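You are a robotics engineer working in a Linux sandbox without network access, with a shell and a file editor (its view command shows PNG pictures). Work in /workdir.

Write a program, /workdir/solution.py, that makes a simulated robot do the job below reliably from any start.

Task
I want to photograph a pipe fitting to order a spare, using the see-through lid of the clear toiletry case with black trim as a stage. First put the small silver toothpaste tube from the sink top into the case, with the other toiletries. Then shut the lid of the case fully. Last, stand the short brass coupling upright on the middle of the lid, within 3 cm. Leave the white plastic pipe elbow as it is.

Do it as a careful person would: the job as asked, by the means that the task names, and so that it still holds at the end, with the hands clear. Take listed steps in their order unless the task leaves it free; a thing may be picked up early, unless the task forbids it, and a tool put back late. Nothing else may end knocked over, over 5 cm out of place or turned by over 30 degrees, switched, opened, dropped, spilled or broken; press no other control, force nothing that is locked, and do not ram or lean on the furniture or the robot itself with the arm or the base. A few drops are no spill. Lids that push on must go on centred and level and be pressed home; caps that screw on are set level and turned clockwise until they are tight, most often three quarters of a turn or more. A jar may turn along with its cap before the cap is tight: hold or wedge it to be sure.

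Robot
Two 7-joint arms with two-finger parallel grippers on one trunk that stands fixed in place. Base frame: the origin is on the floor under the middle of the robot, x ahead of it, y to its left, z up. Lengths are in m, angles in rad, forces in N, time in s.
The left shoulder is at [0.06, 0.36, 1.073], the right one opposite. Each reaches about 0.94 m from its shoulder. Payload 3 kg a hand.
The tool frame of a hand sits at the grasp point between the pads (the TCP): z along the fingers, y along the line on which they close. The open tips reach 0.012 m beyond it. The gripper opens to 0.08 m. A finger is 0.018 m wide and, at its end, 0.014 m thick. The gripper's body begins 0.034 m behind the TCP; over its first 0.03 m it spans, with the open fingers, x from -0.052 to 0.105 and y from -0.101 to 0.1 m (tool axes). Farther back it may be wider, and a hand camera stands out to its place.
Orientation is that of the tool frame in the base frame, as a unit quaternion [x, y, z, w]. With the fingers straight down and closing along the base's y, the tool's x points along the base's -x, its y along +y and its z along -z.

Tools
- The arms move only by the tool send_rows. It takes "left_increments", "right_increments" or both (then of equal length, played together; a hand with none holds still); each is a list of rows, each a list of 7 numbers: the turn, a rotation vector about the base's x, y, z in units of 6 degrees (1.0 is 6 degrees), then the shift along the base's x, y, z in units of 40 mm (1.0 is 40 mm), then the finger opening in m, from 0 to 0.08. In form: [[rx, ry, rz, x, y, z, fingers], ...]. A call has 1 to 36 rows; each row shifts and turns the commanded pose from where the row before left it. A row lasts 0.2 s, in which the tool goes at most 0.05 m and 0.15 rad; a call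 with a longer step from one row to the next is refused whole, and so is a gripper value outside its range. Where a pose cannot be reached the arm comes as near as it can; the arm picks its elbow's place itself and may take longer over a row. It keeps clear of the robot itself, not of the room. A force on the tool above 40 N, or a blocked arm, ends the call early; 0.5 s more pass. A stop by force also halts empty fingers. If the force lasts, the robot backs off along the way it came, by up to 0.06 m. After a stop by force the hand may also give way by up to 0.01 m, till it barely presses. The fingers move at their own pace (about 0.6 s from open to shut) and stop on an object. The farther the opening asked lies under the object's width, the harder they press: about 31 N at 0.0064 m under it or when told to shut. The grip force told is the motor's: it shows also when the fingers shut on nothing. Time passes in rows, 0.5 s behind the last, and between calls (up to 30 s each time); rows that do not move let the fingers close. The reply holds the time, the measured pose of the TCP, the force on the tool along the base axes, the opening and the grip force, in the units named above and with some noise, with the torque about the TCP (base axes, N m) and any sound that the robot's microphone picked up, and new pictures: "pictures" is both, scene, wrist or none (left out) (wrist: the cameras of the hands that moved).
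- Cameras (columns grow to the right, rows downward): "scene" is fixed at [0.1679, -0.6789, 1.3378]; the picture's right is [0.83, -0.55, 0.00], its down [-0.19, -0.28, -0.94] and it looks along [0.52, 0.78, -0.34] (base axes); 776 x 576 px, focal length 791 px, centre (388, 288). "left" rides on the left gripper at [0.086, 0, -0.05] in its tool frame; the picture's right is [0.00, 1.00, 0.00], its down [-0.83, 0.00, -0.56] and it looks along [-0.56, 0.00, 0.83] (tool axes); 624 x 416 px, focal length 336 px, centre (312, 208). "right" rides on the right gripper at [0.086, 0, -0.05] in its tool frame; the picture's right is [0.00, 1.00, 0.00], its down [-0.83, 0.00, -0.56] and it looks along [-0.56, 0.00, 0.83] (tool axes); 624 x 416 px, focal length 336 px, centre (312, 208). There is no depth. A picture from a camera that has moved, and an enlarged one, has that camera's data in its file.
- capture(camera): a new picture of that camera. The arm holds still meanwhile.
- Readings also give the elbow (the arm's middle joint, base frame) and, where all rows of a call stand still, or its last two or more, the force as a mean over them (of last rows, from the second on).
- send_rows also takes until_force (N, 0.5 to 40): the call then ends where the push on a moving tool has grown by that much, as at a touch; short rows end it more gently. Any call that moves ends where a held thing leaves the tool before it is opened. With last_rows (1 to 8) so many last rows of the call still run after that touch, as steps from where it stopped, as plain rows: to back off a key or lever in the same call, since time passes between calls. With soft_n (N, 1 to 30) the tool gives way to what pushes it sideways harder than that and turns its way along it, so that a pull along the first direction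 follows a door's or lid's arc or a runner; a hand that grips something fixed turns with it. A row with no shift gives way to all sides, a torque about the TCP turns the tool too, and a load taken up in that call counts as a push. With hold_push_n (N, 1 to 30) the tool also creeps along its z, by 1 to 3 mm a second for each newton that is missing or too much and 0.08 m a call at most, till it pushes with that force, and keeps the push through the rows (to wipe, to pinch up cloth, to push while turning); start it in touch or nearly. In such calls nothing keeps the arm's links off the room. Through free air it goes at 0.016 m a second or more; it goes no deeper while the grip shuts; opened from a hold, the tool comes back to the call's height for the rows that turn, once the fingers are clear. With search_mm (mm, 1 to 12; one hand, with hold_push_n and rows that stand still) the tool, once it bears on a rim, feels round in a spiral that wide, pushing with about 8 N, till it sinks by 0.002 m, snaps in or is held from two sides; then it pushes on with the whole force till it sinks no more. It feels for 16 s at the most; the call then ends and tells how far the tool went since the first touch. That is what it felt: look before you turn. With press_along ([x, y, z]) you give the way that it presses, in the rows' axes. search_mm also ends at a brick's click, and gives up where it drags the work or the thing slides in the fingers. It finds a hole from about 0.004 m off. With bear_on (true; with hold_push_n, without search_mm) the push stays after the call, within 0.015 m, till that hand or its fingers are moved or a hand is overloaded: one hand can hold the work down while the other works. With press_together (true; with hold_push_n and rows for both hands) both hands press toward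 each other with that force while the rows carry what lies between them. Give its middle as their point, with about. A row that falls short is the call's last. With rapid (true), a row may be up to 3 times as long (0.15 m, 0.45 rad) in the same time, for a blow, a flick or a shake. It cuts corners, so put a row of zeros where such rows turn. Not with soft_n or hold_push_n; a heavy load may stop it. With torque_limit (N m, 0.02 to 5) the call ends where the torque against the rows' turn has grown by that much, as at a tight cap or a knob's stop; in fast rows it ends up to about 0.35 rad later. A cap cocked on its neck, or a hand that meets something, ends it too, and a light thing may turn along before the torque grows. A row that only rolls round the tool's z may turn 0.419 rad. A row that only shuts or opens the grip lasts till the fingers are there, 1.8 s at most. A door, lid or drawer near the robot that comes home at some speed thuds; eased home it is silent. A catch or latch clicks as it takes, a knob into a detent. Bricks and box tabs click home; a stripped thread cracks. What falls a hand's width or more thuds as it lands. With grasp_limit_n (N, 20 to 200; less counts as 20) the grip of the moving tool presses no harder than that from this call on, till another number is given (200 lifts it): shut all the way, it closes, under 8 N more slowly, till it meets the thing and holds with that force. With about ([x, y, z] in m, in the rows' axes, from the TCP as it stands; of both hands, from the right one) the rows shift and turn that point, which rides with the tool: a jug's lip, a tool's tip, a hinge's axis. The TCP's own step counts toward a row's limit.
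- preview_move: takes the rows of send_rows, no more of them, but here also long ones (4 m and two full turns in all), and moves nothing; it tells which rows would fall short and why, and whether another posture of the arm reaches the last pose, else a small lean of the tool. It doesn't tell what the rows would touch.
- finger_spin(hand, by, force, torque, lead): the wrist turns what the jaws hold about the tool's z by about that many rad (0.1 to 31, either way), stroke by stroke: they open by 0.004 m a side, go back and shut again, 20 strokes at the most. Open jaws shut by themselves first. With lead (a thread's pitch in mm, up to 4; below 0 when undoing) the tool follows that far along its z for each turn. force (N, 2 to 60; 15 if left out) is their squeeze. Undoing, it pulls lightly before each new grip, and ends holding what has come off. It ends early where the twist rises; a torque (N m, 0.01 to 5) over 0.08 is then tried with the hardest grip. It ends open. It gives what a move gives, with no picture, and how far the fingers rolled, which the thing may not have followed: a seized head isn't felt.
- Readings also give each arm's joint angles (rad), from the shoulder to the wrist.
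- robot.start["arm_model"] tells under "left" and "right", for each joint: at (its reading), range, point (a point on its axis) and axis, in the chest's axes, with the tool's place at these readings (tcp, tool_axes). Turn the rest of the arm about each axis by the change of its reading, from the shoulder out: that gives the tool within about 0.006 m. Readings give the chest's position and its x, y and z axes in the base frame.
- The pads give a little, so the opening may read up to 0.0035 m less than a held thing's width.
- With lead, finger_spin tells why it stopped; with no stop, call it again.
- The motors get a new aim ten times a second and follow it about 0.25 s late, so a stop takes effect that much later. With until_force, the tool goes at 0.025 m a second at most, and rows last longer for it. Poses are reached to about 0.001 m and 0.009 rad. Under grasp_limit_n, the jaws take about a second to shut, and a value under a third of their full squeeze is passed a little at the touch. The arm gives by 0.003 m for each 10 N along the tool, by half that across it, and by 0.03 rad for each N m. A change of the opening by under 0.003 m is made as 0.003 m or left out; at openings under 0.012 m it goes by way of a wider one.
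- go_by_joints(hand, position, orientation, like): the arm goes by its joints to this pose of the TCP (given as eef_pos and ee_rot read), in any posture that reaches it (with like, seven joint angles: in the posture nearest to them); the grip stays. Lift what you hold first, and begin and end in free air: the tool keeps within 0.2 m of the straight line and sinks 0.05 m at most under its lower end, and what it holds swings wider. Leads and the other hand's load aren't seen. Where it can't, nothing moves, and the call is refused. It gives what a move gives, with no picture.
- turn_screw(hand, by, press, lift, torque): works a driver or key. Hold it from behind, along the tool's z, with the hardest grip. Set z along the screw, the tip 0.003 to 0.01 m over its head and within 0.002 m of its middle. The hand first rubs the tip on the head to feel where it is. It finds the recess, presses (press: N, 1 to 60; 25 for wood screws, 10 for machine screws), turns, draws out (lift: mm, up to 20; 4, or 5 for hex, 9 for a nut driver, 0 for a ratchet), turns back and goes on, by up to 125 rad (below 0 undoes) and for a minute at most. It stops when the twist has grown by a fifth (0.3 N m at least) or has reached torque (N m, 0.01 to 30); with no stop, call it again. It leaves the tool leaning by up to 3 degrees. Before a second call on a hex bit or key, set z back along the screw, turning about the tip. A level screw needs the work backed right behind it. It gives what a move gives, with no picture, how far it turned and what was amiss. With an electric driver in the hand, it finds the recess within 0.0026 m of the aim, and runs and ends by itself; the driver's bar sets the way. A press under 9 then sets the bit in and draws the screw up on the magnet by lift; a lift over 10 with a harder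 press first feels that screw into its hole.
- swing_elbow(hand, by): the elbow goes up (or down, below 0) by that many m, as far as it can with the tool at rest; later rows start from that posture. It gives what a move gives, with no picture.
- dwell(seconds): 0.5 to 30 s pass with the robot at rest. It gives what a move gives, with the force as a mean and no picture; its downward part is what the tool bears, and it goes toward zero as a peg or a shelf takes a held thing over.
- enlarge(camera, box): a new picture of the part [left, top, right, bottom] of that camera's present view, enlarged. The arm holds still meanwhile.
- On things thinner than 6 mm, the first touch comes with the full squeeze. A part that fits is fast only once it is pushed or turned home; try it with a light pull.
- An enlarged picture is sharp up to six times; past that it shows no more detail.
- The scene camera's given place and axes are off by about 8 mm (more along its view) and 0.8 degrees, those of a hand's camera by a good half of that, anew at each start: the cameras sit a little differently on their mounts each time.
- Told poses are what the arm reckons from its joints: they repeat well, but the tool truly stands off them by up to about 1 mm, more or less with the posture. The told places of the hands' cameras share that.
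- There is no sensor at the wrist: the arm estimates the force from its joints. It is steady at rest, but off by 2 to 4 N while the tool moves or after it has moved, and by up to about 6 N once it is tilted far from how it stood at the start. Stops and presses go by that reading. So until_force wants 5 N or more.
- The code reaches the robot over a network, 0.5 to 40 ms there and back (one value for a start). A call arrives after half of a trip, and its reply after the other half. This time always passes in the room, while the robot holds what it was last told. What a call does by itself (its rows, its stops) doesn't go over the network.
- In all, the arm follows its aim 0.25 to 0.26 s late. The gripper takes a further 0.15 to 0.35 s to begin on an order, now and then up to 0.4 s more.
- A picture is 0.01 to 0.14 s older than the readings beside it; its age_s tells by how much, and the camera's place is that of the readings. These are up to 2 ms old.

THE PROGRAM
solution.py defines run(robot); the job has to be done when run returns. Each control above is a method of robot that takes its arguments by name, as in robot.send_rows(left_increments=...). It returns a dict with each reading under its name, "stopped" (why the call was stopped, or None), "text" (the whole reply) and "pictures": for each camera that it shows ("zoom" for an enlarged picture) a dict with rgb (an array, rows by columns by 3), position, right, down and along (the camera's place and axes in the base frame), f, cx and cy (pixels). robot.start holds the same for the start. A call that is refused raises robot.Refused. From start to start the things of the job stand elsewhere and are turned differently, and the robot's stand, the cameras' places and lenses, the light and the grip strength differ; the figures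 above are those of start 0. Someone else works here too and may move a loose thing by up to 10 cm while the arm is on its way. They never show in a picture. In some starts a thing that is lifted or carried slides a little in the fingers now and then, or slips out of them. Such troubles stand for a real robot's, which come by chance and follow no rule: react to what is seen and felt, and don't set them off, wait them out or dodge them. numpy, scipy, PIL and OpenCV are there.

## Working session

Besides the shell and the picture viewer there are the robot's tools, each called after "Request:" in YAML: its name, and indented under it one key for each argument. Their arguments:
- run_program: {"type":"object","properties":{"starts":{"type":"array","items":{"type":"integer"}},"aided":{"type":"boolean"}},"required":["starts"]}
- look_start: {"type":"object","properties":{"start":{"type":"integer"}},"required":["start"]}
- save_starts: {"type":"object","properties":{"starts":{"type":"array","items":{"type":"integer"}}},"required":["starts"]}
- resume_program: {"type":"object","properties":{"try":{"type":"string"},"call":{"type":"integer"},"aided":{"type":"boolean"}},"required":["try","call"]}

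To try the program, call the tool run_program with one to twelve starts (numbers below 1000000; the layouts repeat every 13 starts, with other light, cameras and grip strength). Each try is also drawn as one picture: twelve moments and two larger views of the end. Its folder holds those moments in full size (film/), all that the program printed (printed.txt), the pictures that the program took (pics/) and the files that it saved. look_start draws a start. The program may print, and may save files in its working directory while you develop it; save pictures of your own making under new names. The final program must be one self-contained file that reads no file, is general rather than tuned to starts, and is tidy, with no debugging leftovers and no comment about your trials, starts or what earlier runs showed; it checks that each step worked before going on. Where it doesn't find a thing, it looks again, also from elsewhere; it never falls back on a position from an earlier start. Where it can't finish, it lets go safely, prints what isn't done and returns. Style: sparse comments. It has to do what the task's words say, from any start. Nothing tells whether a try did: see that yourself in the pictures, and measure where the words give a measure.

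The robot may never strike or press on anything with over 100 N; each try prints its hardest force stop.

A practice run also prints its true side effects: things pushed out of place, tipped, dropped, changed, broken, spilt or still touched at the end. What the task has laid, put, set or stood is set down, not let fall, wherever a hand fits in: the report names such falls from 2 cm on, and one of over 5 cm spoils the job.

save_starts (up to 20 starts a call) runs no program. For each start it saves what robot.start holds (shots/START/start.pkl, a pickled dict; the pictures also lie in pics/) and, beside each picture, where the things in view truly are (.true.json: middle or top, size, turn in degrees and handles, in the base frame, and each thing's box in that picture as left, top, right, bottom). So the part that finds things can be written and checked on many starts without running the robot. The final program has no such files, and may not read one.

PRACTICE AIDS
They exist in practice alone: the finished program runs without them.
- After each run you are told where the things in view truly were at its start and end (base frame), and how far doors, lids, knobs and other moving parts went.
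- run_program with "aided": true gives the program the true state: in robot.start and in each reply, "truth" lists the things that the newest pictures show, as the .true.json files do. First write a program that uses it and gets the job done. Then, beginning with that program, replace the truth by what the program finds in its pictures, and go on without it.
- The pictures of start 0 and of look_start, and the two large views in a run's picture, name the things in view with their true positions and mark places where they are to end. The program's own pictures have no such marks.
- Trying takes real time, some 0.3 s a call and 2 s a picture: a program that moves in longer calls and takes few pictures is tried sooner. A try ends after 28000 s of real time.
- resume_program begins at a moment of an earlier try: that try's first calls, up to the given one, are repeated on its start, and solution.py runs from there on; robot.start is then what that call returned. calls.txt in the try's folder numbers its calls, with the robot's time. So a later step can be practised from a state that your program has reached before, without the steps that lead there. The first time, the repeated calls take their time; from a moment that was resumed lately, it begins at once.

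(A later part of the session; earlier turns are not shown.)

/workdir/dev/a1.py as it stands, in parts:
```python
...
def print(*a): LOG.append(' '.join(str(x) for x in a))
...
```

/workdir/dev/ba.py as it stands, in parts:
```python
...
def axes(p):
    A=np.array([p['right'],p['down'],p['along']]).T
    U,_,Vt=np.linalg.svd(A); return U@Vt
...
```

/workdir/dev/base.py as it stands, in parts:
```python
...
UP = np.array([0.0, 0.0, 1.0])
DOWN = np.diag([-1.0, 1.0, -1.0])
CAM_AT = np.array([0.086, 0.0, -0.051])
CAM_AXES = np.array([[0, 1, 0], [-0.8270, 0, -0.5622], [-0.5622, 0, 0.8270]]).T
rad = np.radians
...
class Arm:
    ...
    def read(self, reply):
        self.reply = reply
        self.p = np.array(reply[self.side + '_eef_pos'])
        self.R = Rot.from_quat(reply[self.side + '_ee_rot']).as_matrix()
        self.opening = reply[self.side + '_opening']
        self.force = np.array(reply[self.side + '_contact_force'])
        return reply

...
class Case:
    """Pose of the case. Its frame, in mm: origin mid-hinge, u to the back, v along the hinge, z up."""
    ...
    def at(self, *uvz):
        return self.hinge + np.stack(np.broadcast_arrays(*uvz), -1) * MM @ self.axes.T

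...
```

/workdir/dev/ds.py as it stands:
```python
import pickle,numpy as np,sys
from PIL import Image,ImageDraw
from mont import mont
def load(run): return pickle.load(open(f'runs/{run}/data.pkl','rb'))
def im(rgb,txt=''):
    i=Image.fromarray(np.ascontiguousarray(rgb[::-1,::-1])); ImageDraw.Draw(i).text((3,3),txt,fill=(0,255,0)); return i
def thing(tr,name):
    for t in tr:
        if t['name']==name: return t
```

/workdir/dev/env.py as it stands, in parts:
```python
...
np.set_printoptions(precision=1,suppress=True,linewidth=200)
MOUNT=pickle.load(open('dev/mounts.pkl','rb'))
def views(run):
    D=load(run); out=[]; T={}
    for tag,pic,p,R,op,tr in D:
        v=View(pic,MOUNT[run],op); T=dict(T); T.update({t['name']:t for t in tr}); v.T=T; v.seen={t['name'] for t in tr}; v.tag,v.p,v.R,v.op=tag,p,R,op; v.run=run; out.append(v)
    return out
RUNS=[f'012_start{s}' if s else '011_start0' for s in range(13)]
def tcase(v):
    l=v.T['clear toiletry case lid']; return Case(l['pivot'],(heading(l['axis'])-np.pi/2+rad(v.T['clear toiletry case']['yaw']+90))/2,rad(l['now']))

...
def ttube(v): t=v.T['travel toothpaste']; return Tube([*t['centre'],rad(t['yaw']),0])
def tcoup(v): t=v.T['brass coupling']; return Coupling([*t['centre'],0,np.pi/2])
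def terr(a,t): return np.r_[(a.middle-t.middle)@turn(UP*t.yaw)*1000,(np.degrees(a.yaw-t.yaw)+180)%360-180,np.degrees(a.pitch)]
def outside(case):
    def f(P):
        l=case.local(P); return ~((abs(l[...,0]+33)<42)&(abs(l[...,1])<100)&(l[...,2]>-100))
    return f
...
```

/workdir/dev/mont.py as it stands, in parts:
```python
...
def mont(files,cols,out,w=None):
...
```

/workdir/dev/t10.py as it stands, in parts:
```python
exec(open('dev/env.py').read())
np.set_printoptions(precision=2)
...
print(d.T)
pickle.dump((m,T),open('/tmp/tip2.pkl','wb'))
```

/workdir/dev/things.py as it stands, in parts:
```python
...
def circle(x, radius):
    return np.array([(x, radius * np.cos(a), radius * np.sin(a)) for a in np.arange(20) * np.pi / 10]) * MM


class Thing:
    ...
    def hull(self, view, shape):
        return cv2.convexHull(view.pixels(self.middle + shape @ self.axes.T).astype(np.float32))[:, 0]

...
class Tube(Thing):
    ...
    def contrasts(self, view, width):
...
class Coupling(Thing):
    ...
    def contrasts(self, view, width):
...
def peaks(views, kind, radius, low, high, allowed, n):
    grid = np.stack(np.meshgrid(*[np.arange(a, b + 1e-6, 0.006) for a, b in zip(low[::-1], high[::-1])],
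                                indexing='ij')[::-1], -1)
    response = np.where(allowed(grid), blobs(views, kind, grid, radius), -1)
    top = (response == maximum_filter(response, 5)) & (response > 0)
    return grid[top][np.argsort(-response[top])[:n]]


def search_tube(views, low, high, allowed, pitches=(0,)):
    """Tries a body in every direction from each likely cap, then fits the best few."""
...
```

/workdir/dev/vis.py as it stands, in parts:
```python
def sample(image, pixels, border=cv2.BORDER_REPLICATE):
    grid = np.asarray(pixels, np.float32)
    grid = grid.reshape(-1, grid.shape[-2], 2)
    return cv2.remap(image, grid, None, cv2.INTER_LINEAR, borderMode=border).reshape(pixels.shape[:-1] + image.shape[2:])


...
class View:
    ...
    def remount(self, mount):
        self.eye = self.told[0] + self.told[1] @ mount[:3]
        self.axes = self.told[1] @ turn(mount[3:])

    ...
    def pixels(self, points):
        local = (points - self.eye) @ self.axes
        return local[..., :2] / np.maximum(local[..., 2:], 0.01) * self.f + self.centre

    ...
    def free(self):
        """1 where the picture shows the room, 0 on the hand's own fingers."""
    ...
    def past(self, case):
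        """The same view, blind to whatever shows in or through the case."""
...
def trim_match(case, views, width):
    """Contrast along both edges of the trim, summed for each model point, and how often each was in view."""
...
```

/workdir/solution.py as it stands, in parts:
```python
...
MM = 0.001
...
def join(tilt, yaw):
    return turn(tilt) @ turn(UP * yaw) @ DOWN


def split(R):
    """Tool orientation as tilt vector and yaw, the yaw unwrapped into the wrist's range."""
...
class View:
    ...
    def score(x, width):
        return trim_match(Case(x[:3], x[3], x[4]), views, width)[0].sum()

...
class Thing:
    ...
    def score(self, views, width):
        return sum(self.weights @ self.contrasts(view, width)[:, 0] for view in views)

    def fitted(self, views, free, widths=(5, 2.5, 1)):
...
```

```bash
cd /workdir; cut -c1-230 runs/015_start8/log.txt | grep -v "^      pic [0-9]* $" | grep -v "press_lid\|swing_lid"; echo; cut -c1-230 runs/015_start14/log.txt | grep -v "^      pic [0-9]* $" | grep -v "press_lid\|swing_lid\|case_views"
```

```text
toothpaste [0.639, 0.042, 0.855] -60.0 0 | case [0.765, 0.052, 0.907] -77.0 0 | lid 92.3 [0.794, 0.079, 0.957] | coupling [0.506, 0.076, 0.861] 158.0 0
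  1.9 survey                   [0.3997 0.3805 1.32  ] t0 y0 F[ 0. -0. -2.] op 0.08  
  3.4 overview<find_case       [0.5127 0.0002 1.2222] t20 y-0 F[-2.  1. -1.] op 0.08  
  6.3 overview<find_case       [ 0.5949 -0.0963  1.1825] t15 y80 F[-2.  1. -1.] op 0.08  
      find_case -> : case [0.793  0.0807 0.9574] 12.8 92.0 m0.56 ERR [-1.   1.7  0.4] -0.3
 10.1 case_views<survey        [0.7375 0.0026 1.1143] t6 y70 F[-1.  0. -1.] op 0.08  
 12.5 case_views<survey        [0.6939 0.0584 1.1219] t3 y12 F[ 0. -1.  0.] op 0.08  
      find_case -> : case [0.7933 0.0804 0.9577] 12.8 92.5 m0.55 ERR [-0.7  1.4  0.7] 0.2
      spot -> True: Tube [0.6384 0.0436 0.855 ] [-60.   0.] m0.47 ERR [-0.6  1.6 -0. ]
      spot -> True: Coupling [0.808  0.499  0.8388] [111.   0.] m0.58 ERR [302.  423.  -22.2]
      survey -> : 
 20.0 pick<pack_tube           [0.6121 0.0912 0.9659] t25 y-61 F[1. 1. 1.] op 0.046  
      still_there -> True: Tube [0.6376 0.0439 0.855 ] [-60.   0.] m0.49 ERR [-1.4  1.9 -0. ]
 21.1 pick<pack_tube           [0.6098 0.0921 0.9072] t25 y-62 F[-1.  1.  1.] op 0.046  
      still_there -> True: Tube [0.639  0.0417 0.855 ] [-60.   0.] m0.39 ERR [ 0.  -0.3 -0. ]
 23.6 pick<pack_tube           [0.6113 0.0892 0.8665] t25 y-62 F[1. 1. 1.] op 0.046  
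 25.4 pick<pack_tube           [0.6112 0.0892 0.8668] t25 y-62 F[2. 1. 3.] op 0.0262 toothpaste [0.639, 0.042, 0.855] -61.0 1 
 26.8 carry<pack_tube          [0.5917 0.0868 0.881 ] t25 y-62 F[ 0.  2. -0.] op 0.0262 INHAND [ 1. -1. -0.] exp -60 0 toothpaste [0.619, 0.04, 0.869] -61.0 2 
 34.5 carry<pack_tube          [0.7324 0.0251 1.0495] t42 y120 F[ 2.  1. -1.] op 0.0262 INHAND [ 1. -1. -0.] exp 101 57 toothpaste [0.733, 0.073, 1.021] 100.0 55 
      pic 8 toothpaste [0.733, 0.072, 1.02] 100.0 55
 39.8 carry<pack_tube          [0.7629 0.0288 0.9895] t42 y121 F[3. 0. 1.] op 0.026 INHAND [ 1. -0.  0.] exp 101 57 toothpaste [0.763, 0.076, 0.96] 100.0 55 
 41.2 pack_tube                [0.7629 0.0288 0.9892] t42 y121 F[3. 0. 1.] op 0.033 INHAND [ 2. 18. 30.] exp 101 57 toothpaste [0.771, 0.074, 0.925] 108.0 0 | lid 92.4 [0.794, 0.079, 0.957] 
 42.7 pack_tube                [0.7294 0.0216 1.0337] t42 y121 F[ 1.  2. -2.] op 0.033  
 45.5 case_views<find_case     [0.7382 0.002  1.1153] t6 y70 F[ 1. -0. -2.] op 0.0798  
 48.5 case_views<find_case     [0.694  0.0581 1.1228] t3 y13 F[0. 1. 0.] op 0.0798  
      find_case -> : case [0.7935 0.0806 0.9575] 12.7 92.6 m0.53 ERR [-0.5  1.6  0.5] 0.2
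108.0 case_views<find_case     [0.7376 0.0029 1.1143] t6 y70 F[-0. -1. -1.] op 0.08  
110.8 case_views<find_case     [0.6944 0.0593 1.1229] t3 y13 F[-0.  1. -1.] op 0.08  
      find_case -> : case [0.7982 0.0813 0.9572] 11.9 -0.1 m0.41 ERR [-0.8  1.3  0.2] -0.1

toothpaste [0.528, -0.056, 0.855] 179.0 0 | case [0.715, 0.002, 0.907] -77.0 0 | lid 92.3 [0.744, 0.029, 0.957] | coupling [0.624, -0.009, 0.861] 157.0 0
  2.2 survey                   [0.4002 0.3801 1.3199] t0 y0 F[-0.  0. -0.] op 0.0801  
  4.9 overview<find_case       [ 0.5135 -0.0003  1.2223] t20 y-0 F[-3.  3. -0.] op 0.0801  
  7.8 overview<find_case       [ 0.5933 -0.097   1.1828] t15 y80 F[-2.  2.  1.] op 0.0801  
      find_case -> : case [0.7429 0.0296 0.9577] 12.5 92.1 m0.61 ERR [-1.1  0.6  0.7] -0.2
      find_case -> : case [0.7431 0.0304 0.9576] 12.7 92.6 m0.56 ERR [-0.9  1.4  0.6] 0.3
      spot -> False: 
 18.1 find<survey              [ 0.4872 -0.0244  1.137 ] t23 y-0 F[-2.  1.  1.] op 0.0801  
 20.9 find<survey              [ 0.4988 -0.084   1.1092] t14 y71 F[-3.  0.  1.] op 0.0801  
      spot -> True: Tube [ 0.5274 -0.0556  0.8563] [179.   0.] m0.45 ERR [-0.6  0.4  1.3]
      spot -> True: Coupling [ 0.6235 -0.0078  0.8621] [ 0. 90.] m0.70 ERR [-0.5  1.2  1.1]
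      survey -> : Tube [ 0.5275 -0.0555  0.8562] [179.   0.] m0.45 ERR [-0.5  0.5  1.2]; Coupling [ 0.6236 -0.0078  0.8622] [ 0. 90.] m0.69 ERR [-0.4  1.2  1.2]
 26.5 pick<pack_tube           [ 0.4669 -0.0545  0.9623] t15 y-0 F[-3. -2.  1.] op 0.0459  
      still_there -> True: Tube [ 0.5271 -0.0557  0.8562] [179.   0.] m0.48 ERR [-0.9  0.3  1.2]
 27.6 pick<pack_tube           [ 0.4679 -0.0558  0.9038] t15 y-1 F[-1.  1.  2.] op 0.0459  
      still_there -> True: Tube [ 0.5271 -0.0557  0.8562] [179.   0.] m0.51 ERR [-0.9  0.3  1.2]
 30.1 pick<pack_tube           [ 0.4667 -0.0543  0.8631] t15 y-0 F[-2.  1.  1.] op 0.0459  
 31.8 pick<pack_tube           [ 0.4671 -0.0546  0.8633] t15 y-0 F[-3.  1.  1.] op 0.0213 toothpaste [0.529, -0.056, 0.855] 179.0 0 
 33.3 carry<pack_tube          [ 0.4409 -0.0245  0.8783] t15 y-0 F[-3. -2.  0.] op 0.0213 INHAND [-2. -0.  2.] exp 179 0 toothpaste [0.503, -0.025, 0.87] 179.0 0 
      pic 9 toothpaste [0.502, -0.025, 0.87] 179.0 0
 39.9 carry<pack_tube          [ 0.6887 -0.0363  1.0425] t40 y114 F[-2. -4.  3.] op 0.0213 INHAND [-0. -2.  1.] exp -80 45 toothpaste [0.685, 0.019, 1.017] -80.0 46 
 43.8 carry<pack_tube          [ 0.7165 -0.0295  0.9841] t40 y114 F[-4. -2.  3.] op 0.0213 INHAND [-0. -1.  2.] exp -80 46 toothpaste [0.713, 0.026, 0.958] -80.0 46 
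 74.7 pack_tube                [ 0.7163 -0.0294  0.984 ] t40 y114 F[-3. -2.  4.] op 0.0282 INHAND [ 1. 15. 32.] exp -80 46 toothpaste [0.721, 0.023, 0.925] -88.0 0 | lid 92.4 [0.744, 0.029, 0.957] 
 76.4 pack_tube                [ 0.6818 -0.037   1.0285] t40 y114 F[-2. -1.  2.] op 0.0282  
      find_case -> : case [0.7427 0.0304 0.9575] 12.8 92.3 m0.52 ERR [-1.3  1.4  0.5] -0.1
      find_case -> : case [0.7448 0.0308 0.9566] 13.0 0.8 m0.40 ERR [-1.2  0.8 -0.4] 0.8
117.0 pick<stand_coupling      [ 0.5744 -0.0198  0.9554] t30 y13 F[-2. -3.  2.] op 0.0459  
      still_there -> True: Coupling [ 0.6234 -0.0081  0.8622] [ 0. 90.] m0.73 ERR [-0.6  0.9  1.2]
118.4 pick<stand_coupling      [ 0.6048 -0.0128  0.9029] t30 y13 F[-4. -1.  2.] op 0.0459  
      still_there -> True: Coupling [ 0.6231 -0.0084  0.8622] [ 0. 90.] m0.80 ERR [-0.9  0.6  1.2]
121.1 pick<stand_coupling      [ 0.6226 -0.008   0.8678] t30 y13 F[-3. -1.  2.] op 0.0459  
123.2 pick<stand_coupling      [ 0.6228 -0.008   0.868 ] t30 y12 F[-2. -2.  2.] op 0.0219 coupling [0.624, -0.008, 0.861] 157.0 0 
124.7 carry<stand_coupling     [0.6223 0.0023 0.8828] t30 y12 F[-4. -0.  2.] op 0.0219 INHAND [-0.  1.  1.] exp 1 0 coupling [0.623, 0.003, 0.876] 157.0 0 
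      pic 20 coupling [0.622, 0.003, 0.875] 157.0 0
127.8 carry<stand_coupling     [0.7116 0.0235 1.0166] t30 y13 F[-2. -1.  2.] op 0.0219 INHAND [ 0. -1.  1.] exp -118 0 coupling [0.712, 0.023, 1.01] 157.0 0 
      pic 21 coupling [0.712, 0.023, 1.009] 157.0 0
130.9 carry<stand_coupling     [0.7111 0.0237 1.0024] t30 y13 F[-3. -1.  2.] op 0.0219 INHAND [-0.  0.  1.] exp 136 0 coupling [0.712, 0.024, 0.996] 157.0 0 stopped in row 11 (right hand): the force on the tool changed by as much 
132.3 stand_coupling           [0.7111 0.0237 1.0024] t30 y13 F[-3. -1.  2.] op 0.0459 INHAND [-0.  0.  1.] exp 136 0 coupling [0.712, 0.024, 0.996] 157.0 1 
133.6 stand_coupling           [0.682  0.0167 1.0536] t30 y13 F[ 0. -2.  1.] op 0.0459  
      find_case -> : case [0.7451 0.0311 0.957 ] 12.9 0.4 m0.39 ERR [-0.9  1.1 -0. ] 0.4
```

```bash
cd /workdir; python3 - <<'E'
s=open('dev/env.py').read()
s=s.replace("def views(run):\n    D=load(run);","def views(run):\n    if run not in MOUNT: MOUNT[run]=pickle.load(open(f'runs/{run}/mount.pkl','rb'))\n    D=load(run);")
s=s.replace("MOUNT=pickle.load(open('dev/mounts.pkl','rb'))","MOUNT=pickle.load(open('dev/mounts2.pkl','rb'))")
s+='''
def zoom(v,things,c,r,size=400):
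    u,w=v.pixels(np.array(c)).round().astype(int); I=cv2.copyMakeBorder(v.rgb,900,900,900,900,0)[w+900-r:w+900+r,u+900-r:u+900+r]
    S=size/(2*r); I=cv2.resize(np.clip(I*1.4,0,255).astype(np.uint8),(size,size),interpolation=cv2.INTER_CUBIC)
    for t,col in zip(things,[(0,255,0),(255,0,0)]):
        for shape in [t.shape]+([t.cap,t.face] if isinstance(t,Tube) else [t.bore]):
            p=(v.pixels(t.middle+shape@t.axes.T)-[u-r,w-r]+0.5)*S-0.5
            cv2.polylines(I,[np.round(cv2.convexHull(p.astype(np.float32))*8).astype(np.int32)],True,col,1,cv2.LINE_AA,3)
    return Image.fromarray(I)
'''
open('dev/env.py','w').write(s)
import pickle
pickle.dump(pickle.load(open('/tmp/tip2.pkl','rb'))[1],open('dev/mounts2.pkl','wb'))
E
cat > /tmp/a.py <<'E'
exec(open('dev/env.py').read())
V=views('015_start8')[:4]; c=Coupling([0.808,0.499,0.8388,rad(111),0]); ims=[]
for v in V[:2]:
    print(v.pixels(c.middle),c.contrasts(v,1.5)); 
    ims.append(zoom(v,[c],c.middle,40) if abs(v.pixels(c.middle)-300).max()<600 else Image.new('RGB',(400,400)))
for v in V: print([x.round(2).tolist() for x in (c.contrasts(v,1.5),tcoup(v).contrasts(v,1.5))])
ims+= [zoom(v,[tcoup(v)],tcoup(v).middle,40) for v in V[:2]]
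V=views('015_start14')[:4]; T=ttube(V[0]); case=tcase(V[0])
for v in V: ims.append(zoom(v,[T],T.middle,110)); print(T.contrasts(v.past(case),1.5).round(2).tolist())
P=[v.past(case) for v in V]
low, high = np.array([0.25, -0.3, case.hinge[2] - 0.25]), case.hinge + [0.04, 0.45, 0.0]
np.set_printoptions(precision=3)
print(peaks(P, navy, 0.012, low, high, outside(case), 25)[:8], T.middle+T.axis*0.06)
a=search_tube(P,low,high,outside(case)); print(a.pose,a.match)
mont(ims,4,'/tmp/a.png')
E
python3 /tmp/a.py
```

```text
[623.6 355.5] [[0.3 0.5]
 [0.3 0.5]
 [0.1 0.8]]
[235.3 472.1] [[0. 0.]
 [0. 0.]
 [0. 0.]]
[[[0.26, 0.49], [0.26, 0.49], [0.1, 0.81]], [[0.15, 1.0], [0.15, 1.0], [0.62, 1.0]]]
[[[0.0, 0.0], [0.0, 0.0], [0.0, 0.0]], [[0.58, 1.0], [0.58, 1.0], [0.64, 1.0]]]
[[[0.58, 1.0], [0.58, 1.0], [0.05, 1.0]], [[0.33, 0.76], [0.33, 0.76], [0.35, 0.67]]]
[[[0.36, 0.59], [0.36, 0.59], [-0.0, 1.0]], [[0.0, 0.0], [0.0, 0.0], [0.0, 0.0]]]
[[0.4099999964237213, 1.0], [0.6800000071525574, 1.0], [0.4699999988079071, 1.0]]
[[0.36000001430511475, 1.0], [0.6000000238418579, 0.8299999833106995], [0.5799999833106995, 1.0]]
[[0.05000000074505806, 0.23999999463558197], [0.0, 0.0], [0.05999999865889549, 0.27000001072883606]]
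[[0.009999999776482582, 0.05000000074505806], [0.0, 0.0], [0.0, 0.0]]
[[ 0.748  0.42   0.905]
 [ 0.766  0.432  0.899]
 [ 0.472 -0.054  0.851]
 [ 0.772  0.384  0.881]
 [ 0.754  0.312  0.923]
 [ 0.766  0.474  0.845]
 [ 0.706 -0.09   0.911]
 [ 0.766  0.414  0.821]] [ 0.468 -0.055  0.855]
[ 0.419 -0.088  0.857  0.617  0.   ] 0.16311882
```

View /tmp/a.png

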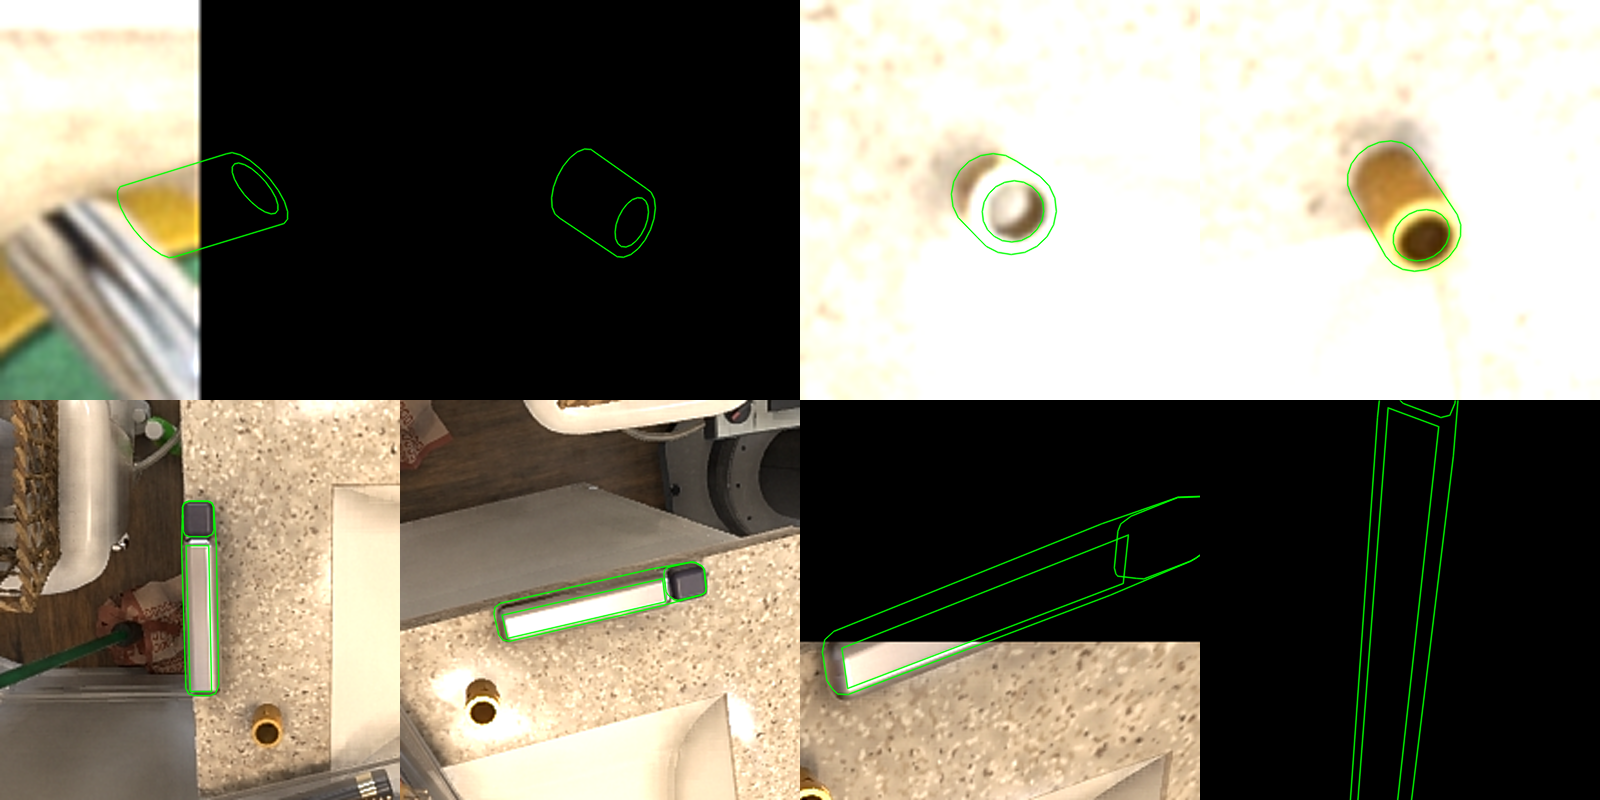

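```bash
cd /workdir; cat > /tmp/a.py <<'E'
exec(open('dev/env.py').read())
for s,r in enumerate(RUNS):
    V=views(r); c=tcase(V[0]); o=c.hinge-[0.744,-0.021,0]; o[2]=0
    T=ttube(V[0]); C=tcoup(V[0])
    L=[v for v in V if v.tag=='lifted']
    A=[v for v in V if v.tag=='above']
    print(s,'stand',o[:2]*1000,'tube',(T.middle-o)[:2]*1000,round(np.degrees(T.yaw)),'coup',(C.middle-o)[:2]*1000,'| later',(ttube([v for v in A if v.op<0.047][-1]).middle-o)[:2]*1000,(tcoup(A[-1]).middle-o)[:2]*1000)
V=views(RUNS[0]); v=V[0]
# top view of the room at counter level
xs,ys=np.arange(0.36,0.86,0.0005),np.arange(-0.2,0.56,0.0005)
G=np.stack(np.broadcast_arrays(xs[::-1,None],ys[None,::-1],0.844),-1)
I=np.ascontiguousarray(sample(v.rgb,v.pixels(G),cv2.BORDER_CONSTANT))
px=lambda p:(int((ys[-1]-p[1])/0.0005),int((xs[-1]-p[0])/0.0005))
for r in RUNS:
    v=views(r)[0]; o=tcase(v).hinge-[0.744,-0.021,0]; T=ttube(v); C=tcoup(v)
    cv2.line(I,px(T.middle-o-T.axis*0.072),px(T.middle-o+T.axis*0.072),(0,0,255),3); cv2.circle(I,px(T.middle-o+T.axis*0.072),8,(0,0,255),-1); cv2.circle(I,px(C.middle-o),22,(255,0,0),2)
Image.fromarray(I).resize((1140,750)).save('/tmp/a.png')
E
python3 /tmp/a.py
```

```text
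0 stand [50.  0.] tube [532. -67.] 33 coup [396. -29.] | later [532. -67.] [396. -29.]
1 stand [ 0. 50.] tube [ 528. -106.] 179 coup [624. -59.] | later [444. -63.] [624. -59.]
2 stand [-50.  50.] tube [599. -83.] 159 coup [401. -33.] | later [599. -83.] [401. -33.]
3 stand [ 0. 50.] tube [553. -49.] 152 coup [441. -82.] | later [553. -49.] [406.   6.]
4 stand [ 1. 50.] tube [595. -59.] -156 coup [424. -88.] | later [595. -59.] [424. -88.]
5 stand [50. 50.] tube [551. -34.] -172 coup [404. -12.] | later [551. -34.] [404. -12.]
6 stand [ 0. 50.] tube [467. -57.] -131 coup [ 557. -106.] | later [467. -57.] [ 557. -106.]
7 stand [-50.  50.] tube [536. -50.] -39 coup [ 412. -105.] | later [536. -50.] [ 412. -105.]
8 stand [ 50. 100.] tube [589. -58.] -60 coup [456. -24.] | later [589. -58.] [456. -24.]
9 stand [-50.  50.] tube [521. -62.] 74 coup [436. -98.] | later [521. -62.] [502. -29.]
10 stand [50.  0.] tube [550. -54.] 14 coup [ 397. -101.] | later [550. -54.] [ 397. -101.]
11 stand [ 0. 50.] tube [539. -55.] -25 coup [645. -33.] | later [539. -55.] [645. -33.]
12 stand [ 0. 50.] tube [601. -46.] 144 coup [506. -19.] | later [601. -46.] [506. -19.]
```

View /tmp/a.png

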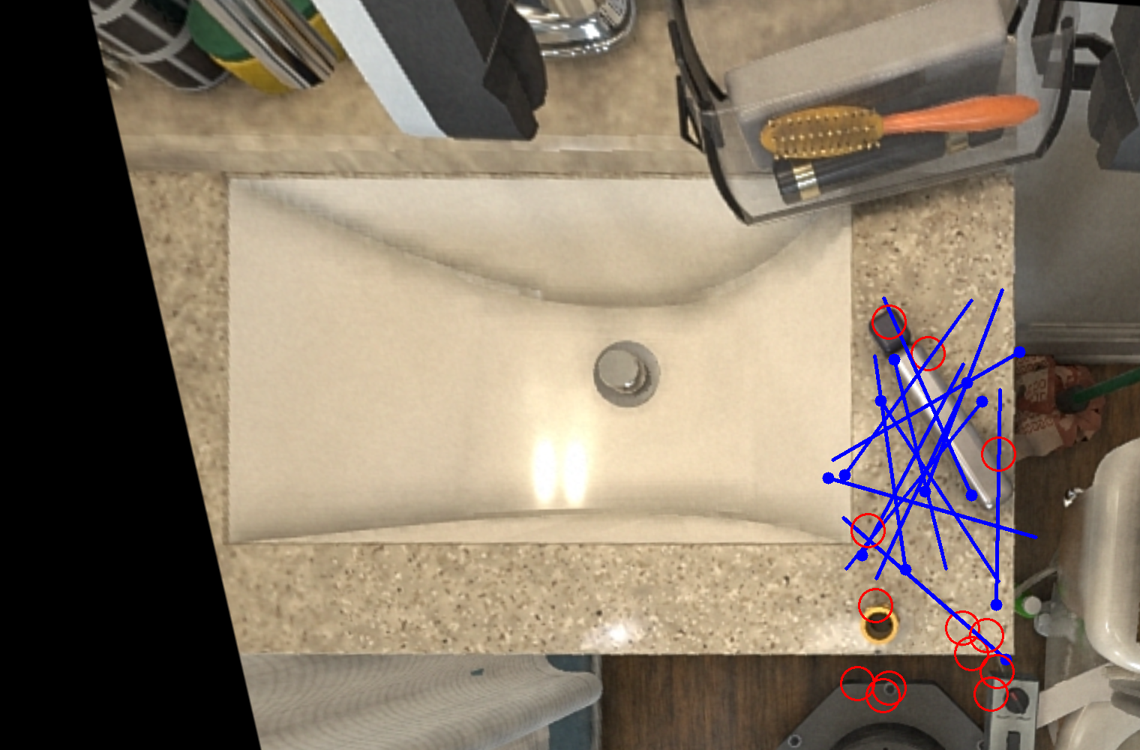

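```bash
cd /workdir; cat > dev/t11.py <<'E'
exec(open('dev/env.py').read())
def in_hand(v):
    w=copy.copy(v); w.free(); w.told=(DOWN@CAM_AT,DOWN@CAM_AXES); w.remount(MOUNT[v.run]); w.widths={}; return w
def local(v,kind):
    t=v.T['travel toothpaste' if kind is Tube else 'brass coupling']; H=(v.R@DOWN).T
    return H@(np.array(t['centre'])-v.p)
def held(run):
    V=views(run); out=[]
    for i,v in enumerate(V):
        if 0.018<v.op<0.03:
            if not 0.018<V[i-1].op<0.03:
                g=v; kind=Tube if ('tube' in v.tag or (v.tag=='lifted' and not any(x.tag=='shut' for x in V[:i]))) else Coupling
                a=(g.R@DOWN).T@(ttube(g).axis if kind is Tube else UP)
                if kind is Tube: yaw,pitch=(0 if a[0]>0 else np.pi),np.arcsin(a[2])
                else: yaw,pitch=0,np.arctan2(a[2],a[0])
            out.append((v,kind([*local(v,kind),yaw,pitch])))
    return out
if __name__=='__main__':
    ims=[]
    for run in ('015_start21','015_start14',RUNS[2],RUNS[5]):
        for v,t in held(run):
            if run in RUNS and isinstance(t,Coupling): continue
            w=in_hand(v); I=np.clip(v.rgb*1.3,0,255).astype(np.uint8)
            for shape in [t.shape]+([t.cap,t.face] if isinstance(t,Tube) else [t.bore]):
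                cv2.polylines(I,[np.round(t.hull(w,shape)*8).astype(np.int32)],True,(0,255,0),1,cv2.LINE_AA,3)
            ims.append(Image.fromarray(I[196:,200:424]).resize((300,295)))
    mont(ims,6,'/tmp/a.png')
E
python3 dev/t11.py
```

```text
(no output)
```

View /tmp/a.png

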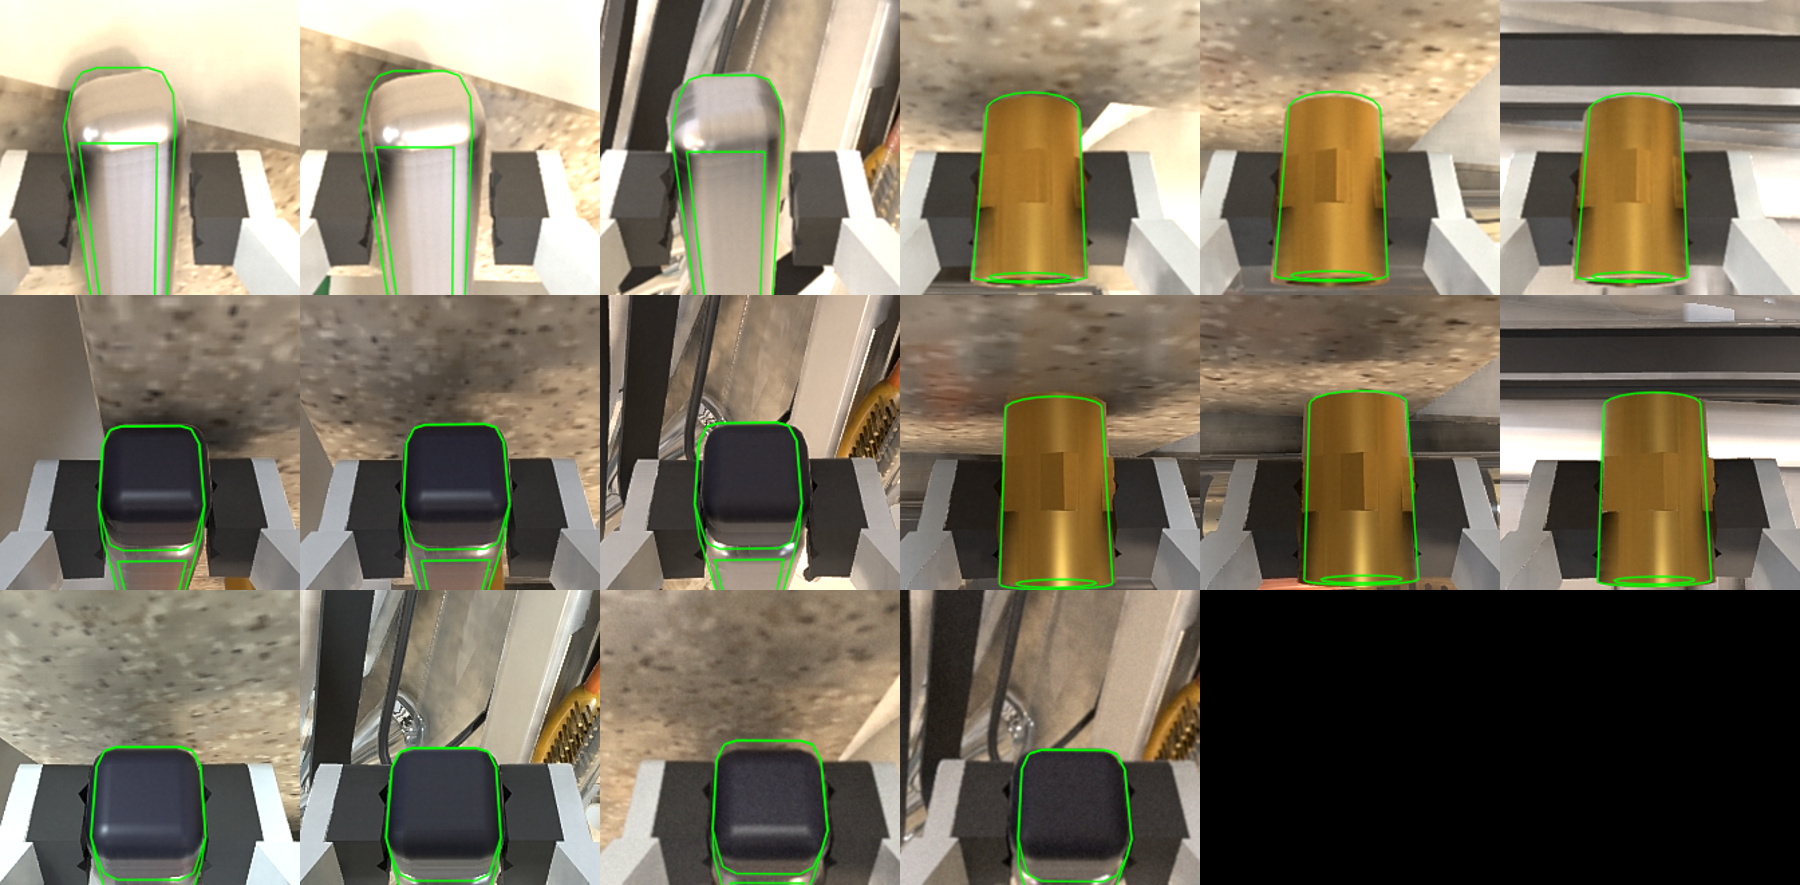

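```bash
cd /workdir; grep -l preview dev/*.py runs/*/solution.py; grep -h -i -A2 "preview\|fall short\|reached" runs/00[2-9]*/printed.txt | cut -c1-400 | head -12
cat > /tmp/a.py <<'E'
exec(open('dev/t11.py').read().split("if __name__")[0])
def refit(t,w):
    w.cover=np.ones(w.rgb.shape[:2],np.float32) if isinstance(t,Coupling) else None
    starts=[type(t)(t.pose+[dx*MM,0,dz*MM,0,0]) for dx in range(-12,13,4) for dz in range(4,-25,-4)]
    starts.sort(key=lambda s:-s.score([w],2))
    return max((s.fitted([w],[0,2,4],(2,1)) for s in starts[:3]),key=lambda s:s.score([w],1))
MOUNT['014_start3']=MOUNT[RUNS[3]]
for run in ['014_start3','015_start21','015_start14','015_start8']+RUNS:
    out=[]
    for v,t in held(run):
        t=type(t)(t.pose*[1,0,1,1,1]); a=refit(t,in_hand(v)); d=a.pose-t.pose
        out.append('%s %4.0f%4.0f%4.0f m%.2f'%('C' if isinstance(t,Coupling) else 'cap' if t.yaw else 'tail',d[0]*1e3,d[2]*1e3,np.degrees(d[4]),a.match))
    print(run[4:],' | '.join(out))
E
time python3 /tmp/a.py
```

```text
dev/e3.py
runs/004_start0/solution.py
{'stopped': None, 'text': 'right hand would fall short: row 2 (row 2: the arm is stretched; short by 0.142 m and 0.0 rad; no clear posture reaches the last pose from here)', 'right hand would fall short': 'row 2 (row 2: the arm is stretched; short by 0.142 m and 0.0 rad; no clear posture reaches the last pose from here)', 'truth': [{'name': 'travel toothpaste', 'centre': [0.582, -0.067, 0.855], 's
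moved [0. 0. 0.]
t 6.6 p [ 0.5366 -0.0967  0.86  ] err [0.0007 0.0003 0.    ] rerr 0.000 F [-0.1  1.7  1.4] open 0.055 stop None q [0.328, 0.298, 0.155, 2.416, -0.11, 0.173, 0.003]
start3 cap    4  -2  17 m0.63 | C   -2   2   2 m0.84
start21 tail   11 -20  -5 m0.00 | tail    3 -15  -6 m0.00 | tail    0   4   2 m0.00 | C    0   1   3 m0.85 | C    0   1   4 m0.87 | C   -0   1   3 m0.84
start14 cap   -0  -7   5 m0.33 | cap    2  -5   2 m0.38 | cap   -5 -33  25 m0.66 | C   -2   1   4 m0.87 | C   -1   1   3 m0.85 | C   -1   1   3 m0.88
start8 tail   -9   6   0 m-0.02 | tail   19  -9   2 m-0.06 | tail  -14 -10   0 m0.17
start0 tail   31 -35 -15 m0.01 | tail    3  -3  -2 m0.00 | C    2  -4 -19 m0.84 | C    2  -3 -35 m0.85
start1 cap    5  -5   2 m0.33 | cap    8 -19  10 m0.40 | C   -1  -1 -17 m0.87 | C    0  -1  -8 m0.88
start2 cap    9 -17   8 m0.45 | cap   11 -18   7 m0.39 | C    5  -6  -9 m0.81 | C    4  -6  -8 m0.84
start3 cap   -3  -4   7 m0.26 | cap   -1  -7   7 m0.28 | C    0  -1  -5 m0.84
start4 cap    5  -6   2 m0.27 | cap   11 -18   8 m0.37 | C    5  -6  -8 m0.81 | C    2  -4 -19 m0.87
start5 cap   -1 -28  22 m0.61 | cap    9 -17   7 m0.33 | C    1  -0 -42 m0.81 | C    2  -1  -8 m0.88
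start6 cap   16 -22   8 m0.26 | cap   18 -10  -2 m0.28 | C    4  -5  -9 m0.82 | C    5  -6  -8 m0.83
start7 tail   21 -16  -5 m0.00 | tail    5 -24  -2 m0.10 | C   16 -15 -40 m0.64 | C   -4  -1 -32 m0.62
start8 C   -0  -0  -5 m0.89 | C   -0  -0  -3 m0.89
start9 tail    3  -5  -3 m0.00 | tail    5 -30  -1 m0.12 | C    0  -2 -14 m0.86 | C    3  -3  -2 m0.87
start10 tail  -11  -0  -0 m0.00 | tail    2  -7  -5 m0.00 | C   -0  -0   3 m0.82
start11 tail    5 -17 -11 m0.00 | tail    1  -1  -0 m0.00
start12 cap    6  -4   1 m0.16 | cap    5  -4   1 m0.19 | C    3  -3   9 m0.86 | C    1  -1  -7 m0.89
real	0m11.356s
user	0m10.775s
sys	0m0.696s
```

```bash
cd /workdir; cat > /tmp/b.py <<'E'
exec(open('dev/env.py').read())
def inside(case):
    def f(P):
        u,v,z=np.moveaxis(case.local(P),-1,0); return (abs(u+33)<36)&(abs(v)<95)&(z<0)
    return f
ims=[]
for run in RUNS+['015_start21','015_start14','015_start8']:
    V=views(run); line=run[4:]+' '
    C=[v for v in V if v.tag=='case' or 'find_case<pack' in v.tag]
    N=[v for v in V if v.tag in('survey','case_views<survey')][-2:]
    for name,S in (('in',C),('none',N)):
        case=tcase(S[-1]); m=case.at(-33,0,-35)
        a=search_tube(S,m-[0.06,0.1,0.03],m+[0.06,0.1,0.035],inside(case),(-12,0,12))
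        line+=' %s m%.2f %s'%(name,a.match,terr(a,ttube(S[-1])).round() if name=='in' else '') if a else ' none'
        if name=='in': ims.append(zoom(S[-1],[a] if a else [],m,150,300))
    line+=' | '
    for v in V:
        if v.tag in('pre','overlid','overbar','overtop') or 'swing' in v.tag or 'press' in v.tag:
            c=tcase(v); r=[]
            for d in (0,0.012):
                match,seen=trim_match(Case(c.hinge+[d,0,0],c.yaw,c.angle),[v],5); r.append(match.sum()/seen.sum())
            line+='%s %.2f/%.2f '%(v.tag[:5],*r)
    print(line)
mont(ims,6,'/tmp/b.png')
E
time python3 /tmp/b.py
```

```text
start0  in m0.50 [ 1. -1. -2. -1. 10.] none m0.39  | pre 0.47/-0.22 overl 0.44/-0.13 overb 0.30/-0.11 overt 0.48/-0.09 
start1  in m0.46 [-1.  1. -3. -1. -8.] none m0.35  | pre 0.47/-0.23 overl 0.45/-0.06 overb 0.21/-0.06 overt 0.41/-0.20 
start2  in m0.32 [-25. -38. -78. -10.  36.] none m0.28  | pre 0.47/-0.19 overl 0.46/-0.11 overb 0.25/-0.05 overt 0.48/-0.14 
start3  in m0.31 [-28. -43. -75.  -6.  37.] none m0.30  | pre 0.38/-0.15 overl 0.47/-0.12 overb 0.24/-0.10 overt 0.41/-0.10 
start4  in m0.34 [-18.   7. -60. -25.  37.] none m0.31  | pre 0.46/-0.20 overl 0.47/-0.12 overb 0.27/-0.04 overt 0.48/-0.12 
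start5  in m0.36 [  12.  -20.   26. -157.   29.] none m0.30  | pre 0.45/-0.19 overl 0.45/-0.08 overb 0.26/-0.08 overt 0.47/-0.10 
start6  in m0.29 [-0. -6.  4.  5. -0.] none m0.35  | pre 0.49/-0.22 overl 0.45/-0.07 overb 0.26/-0.09 overt 0.49/-0.13 
start7  in m0.31 [ -4.  21. -43. 168.  25.] none m0.32  | pre 0.46/-0.23 overl 0.44/-0.11 overb 0.30/-0.05 overt 0.42/-0.17 
start8  in m0.31 [ -4. 116.  60. 163.  26.] none m0.33  | pre 0.52/-0.25 overl 0.47/-0.10 overb 0.37/-0.08 overt 0.49/-0.12 
start9  in m0.47 [ 3. -2. -7.  1.  6.] none m0.31  | pre 0.44/-0.24 overl 0.46/-0.11 overb 0.27/-0.08 overt 0.42/-0.12 
start10  in m0.32 [  -4.   19.  -20. -179.    0.] none m0.41  | pre 0.44/-0.20 overl 0.47/-0.11 overb 0.28/-0.09 overt 0.48/-0.10 
start11  in m0.30 [ 41.  42. -53. 171.  12.] none m0.31  | pre 0.47/-0.24 overl 0.47/-0.10 overb 0.23/-0.05 
start12  in m0.33 [-34. -53. -55.   3.  14.] none m0.31  | pre 0.47/-0.21 overl 0.44/-0.09 overb 0.23/-0.09 overt 0.41/-0.10 Traceback (most recent call last):
  File "/tmp/b.py", line 12, in <module>
    case=tcase(S[-1]); m=case.at(-33,0,-35)
               ~^^^^
IndexError: list index out of range

real	0m24.365s
user	0m24.233s
sys	0m0.284s
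```

View /tmp/b.png

```text
The path /tmp/b.png does not exist. Please provide a valid path.
```

```bash
cd /workdir; cat > /tmp/b.py <<'E'
exec(open('dev/env.py').read())
ims=[]
for run in RUNS[:12]:
    V=views(run)
    C=[v for v in V if v.tag=='case']; case=tcase(C[0]); T=ttube(C[0])
    print(run,case.local(T.middle).round(),C[0].T['travel toothpaste'].get('tilt'),[T.contrasts(v,1.5)[:,0].round(2).tolist() for v in C])
    for v in C:
        us,vs=np.arange(20,-90,-0.75),np.arange(105,-105,-0.75)
        I=sample(v.rgb,v.pixels(case.at(us[:,None],vs[None],-28)))
        ims.append(Image.fromarray(np.clip(I*1.4,0,255).astype(np.uint8)))
mont(ims,6,'/tmp/b.png')
E
python3 /tmp/b.py
```

```text
011_start0 [-51.  -7. -38.] 47 [[0.3100000023841858, 0.27000001072883606, 0.07999999821186066], [0.1599999964237213, -0.019999999552965164, 0.1599999964237213]]
012_start1 [-49. -14. -40.] 48 [[0.20999999344348907, 0.009999999776482582, 0.27000001072883606], [0.28999999165534973, 0.4099999964237213, 0.14000000059604645]]
012_start2 [-23.  -6. -32.] 0 [[0.27000001072883606, 0.7400000095367432, 0.25], [0.3400000035762787, 0.6000000238418579, 0.20000000298023224]]
012_start3 [-22.  -6. -32.] 0 [[0.25999999046325684, 0.7799999713897705, 0.27000001072883606], [0.3100000023841858, 0.6600000262260437, 0.2800000011920929]]
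012_start4 [-23.  -6. -32.] 0 [[0.3100000023841858, 0.699999988079071, 0.3400000035762787], [0.33000001311302185, 0.46000000834465027, 0.15000000596046448]]
012_start5 [-24.  -5. -32.] 0 [[0.27000001072883606, 0.7200000286102295, 0.25], [0.3100000023841858, 0.49000000953674316, 0.30000001192092896]]
012_start6 [-26.  -3. -32.] 0 [[0.15000000596046448, 0.699999988079071, 0.3199999928474426], [0.10000000149011612, 0.5099999904632568, 0.4099999964237213]]
012_start7 [-13.  -7. -32.] 0 [[0.3400000035762787, 0.7200000286102295, 0.41999998688697815], [0.3799999952316284, 0.550000011920929, 0.18000000715255737]]
012_start8 [-145.    1. -102.] 0 [[0.3799999952316284, 0.6000000238418579, 0.4399999976158142], [0.5400000214576721, 0.4699999988079071, 0.4099999964237213]]
012_start9 [-44.  -7. -42.] 46 [[0.3100000023841858, 0.3199999928474426, 0.20000000298023224], [0.46000000834465027, 0.3799999952316284, 0.17000000178813934]]
012_start10 [-18.  -3. -32.] 0 [[0.3199999928474426, 0.7599999904632568, 0.23999999463558197], [0.23000000417232513, 0.550000011920929, 0.33000001311302185]]
012_start11 [-23.  -3. -32.] 0 [[0.20000000298023224, 0.8299999833106995, 0.38999998569488525], [0.05999999865889549, 0.4300000071525574, 0.3499999940395355]]
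```

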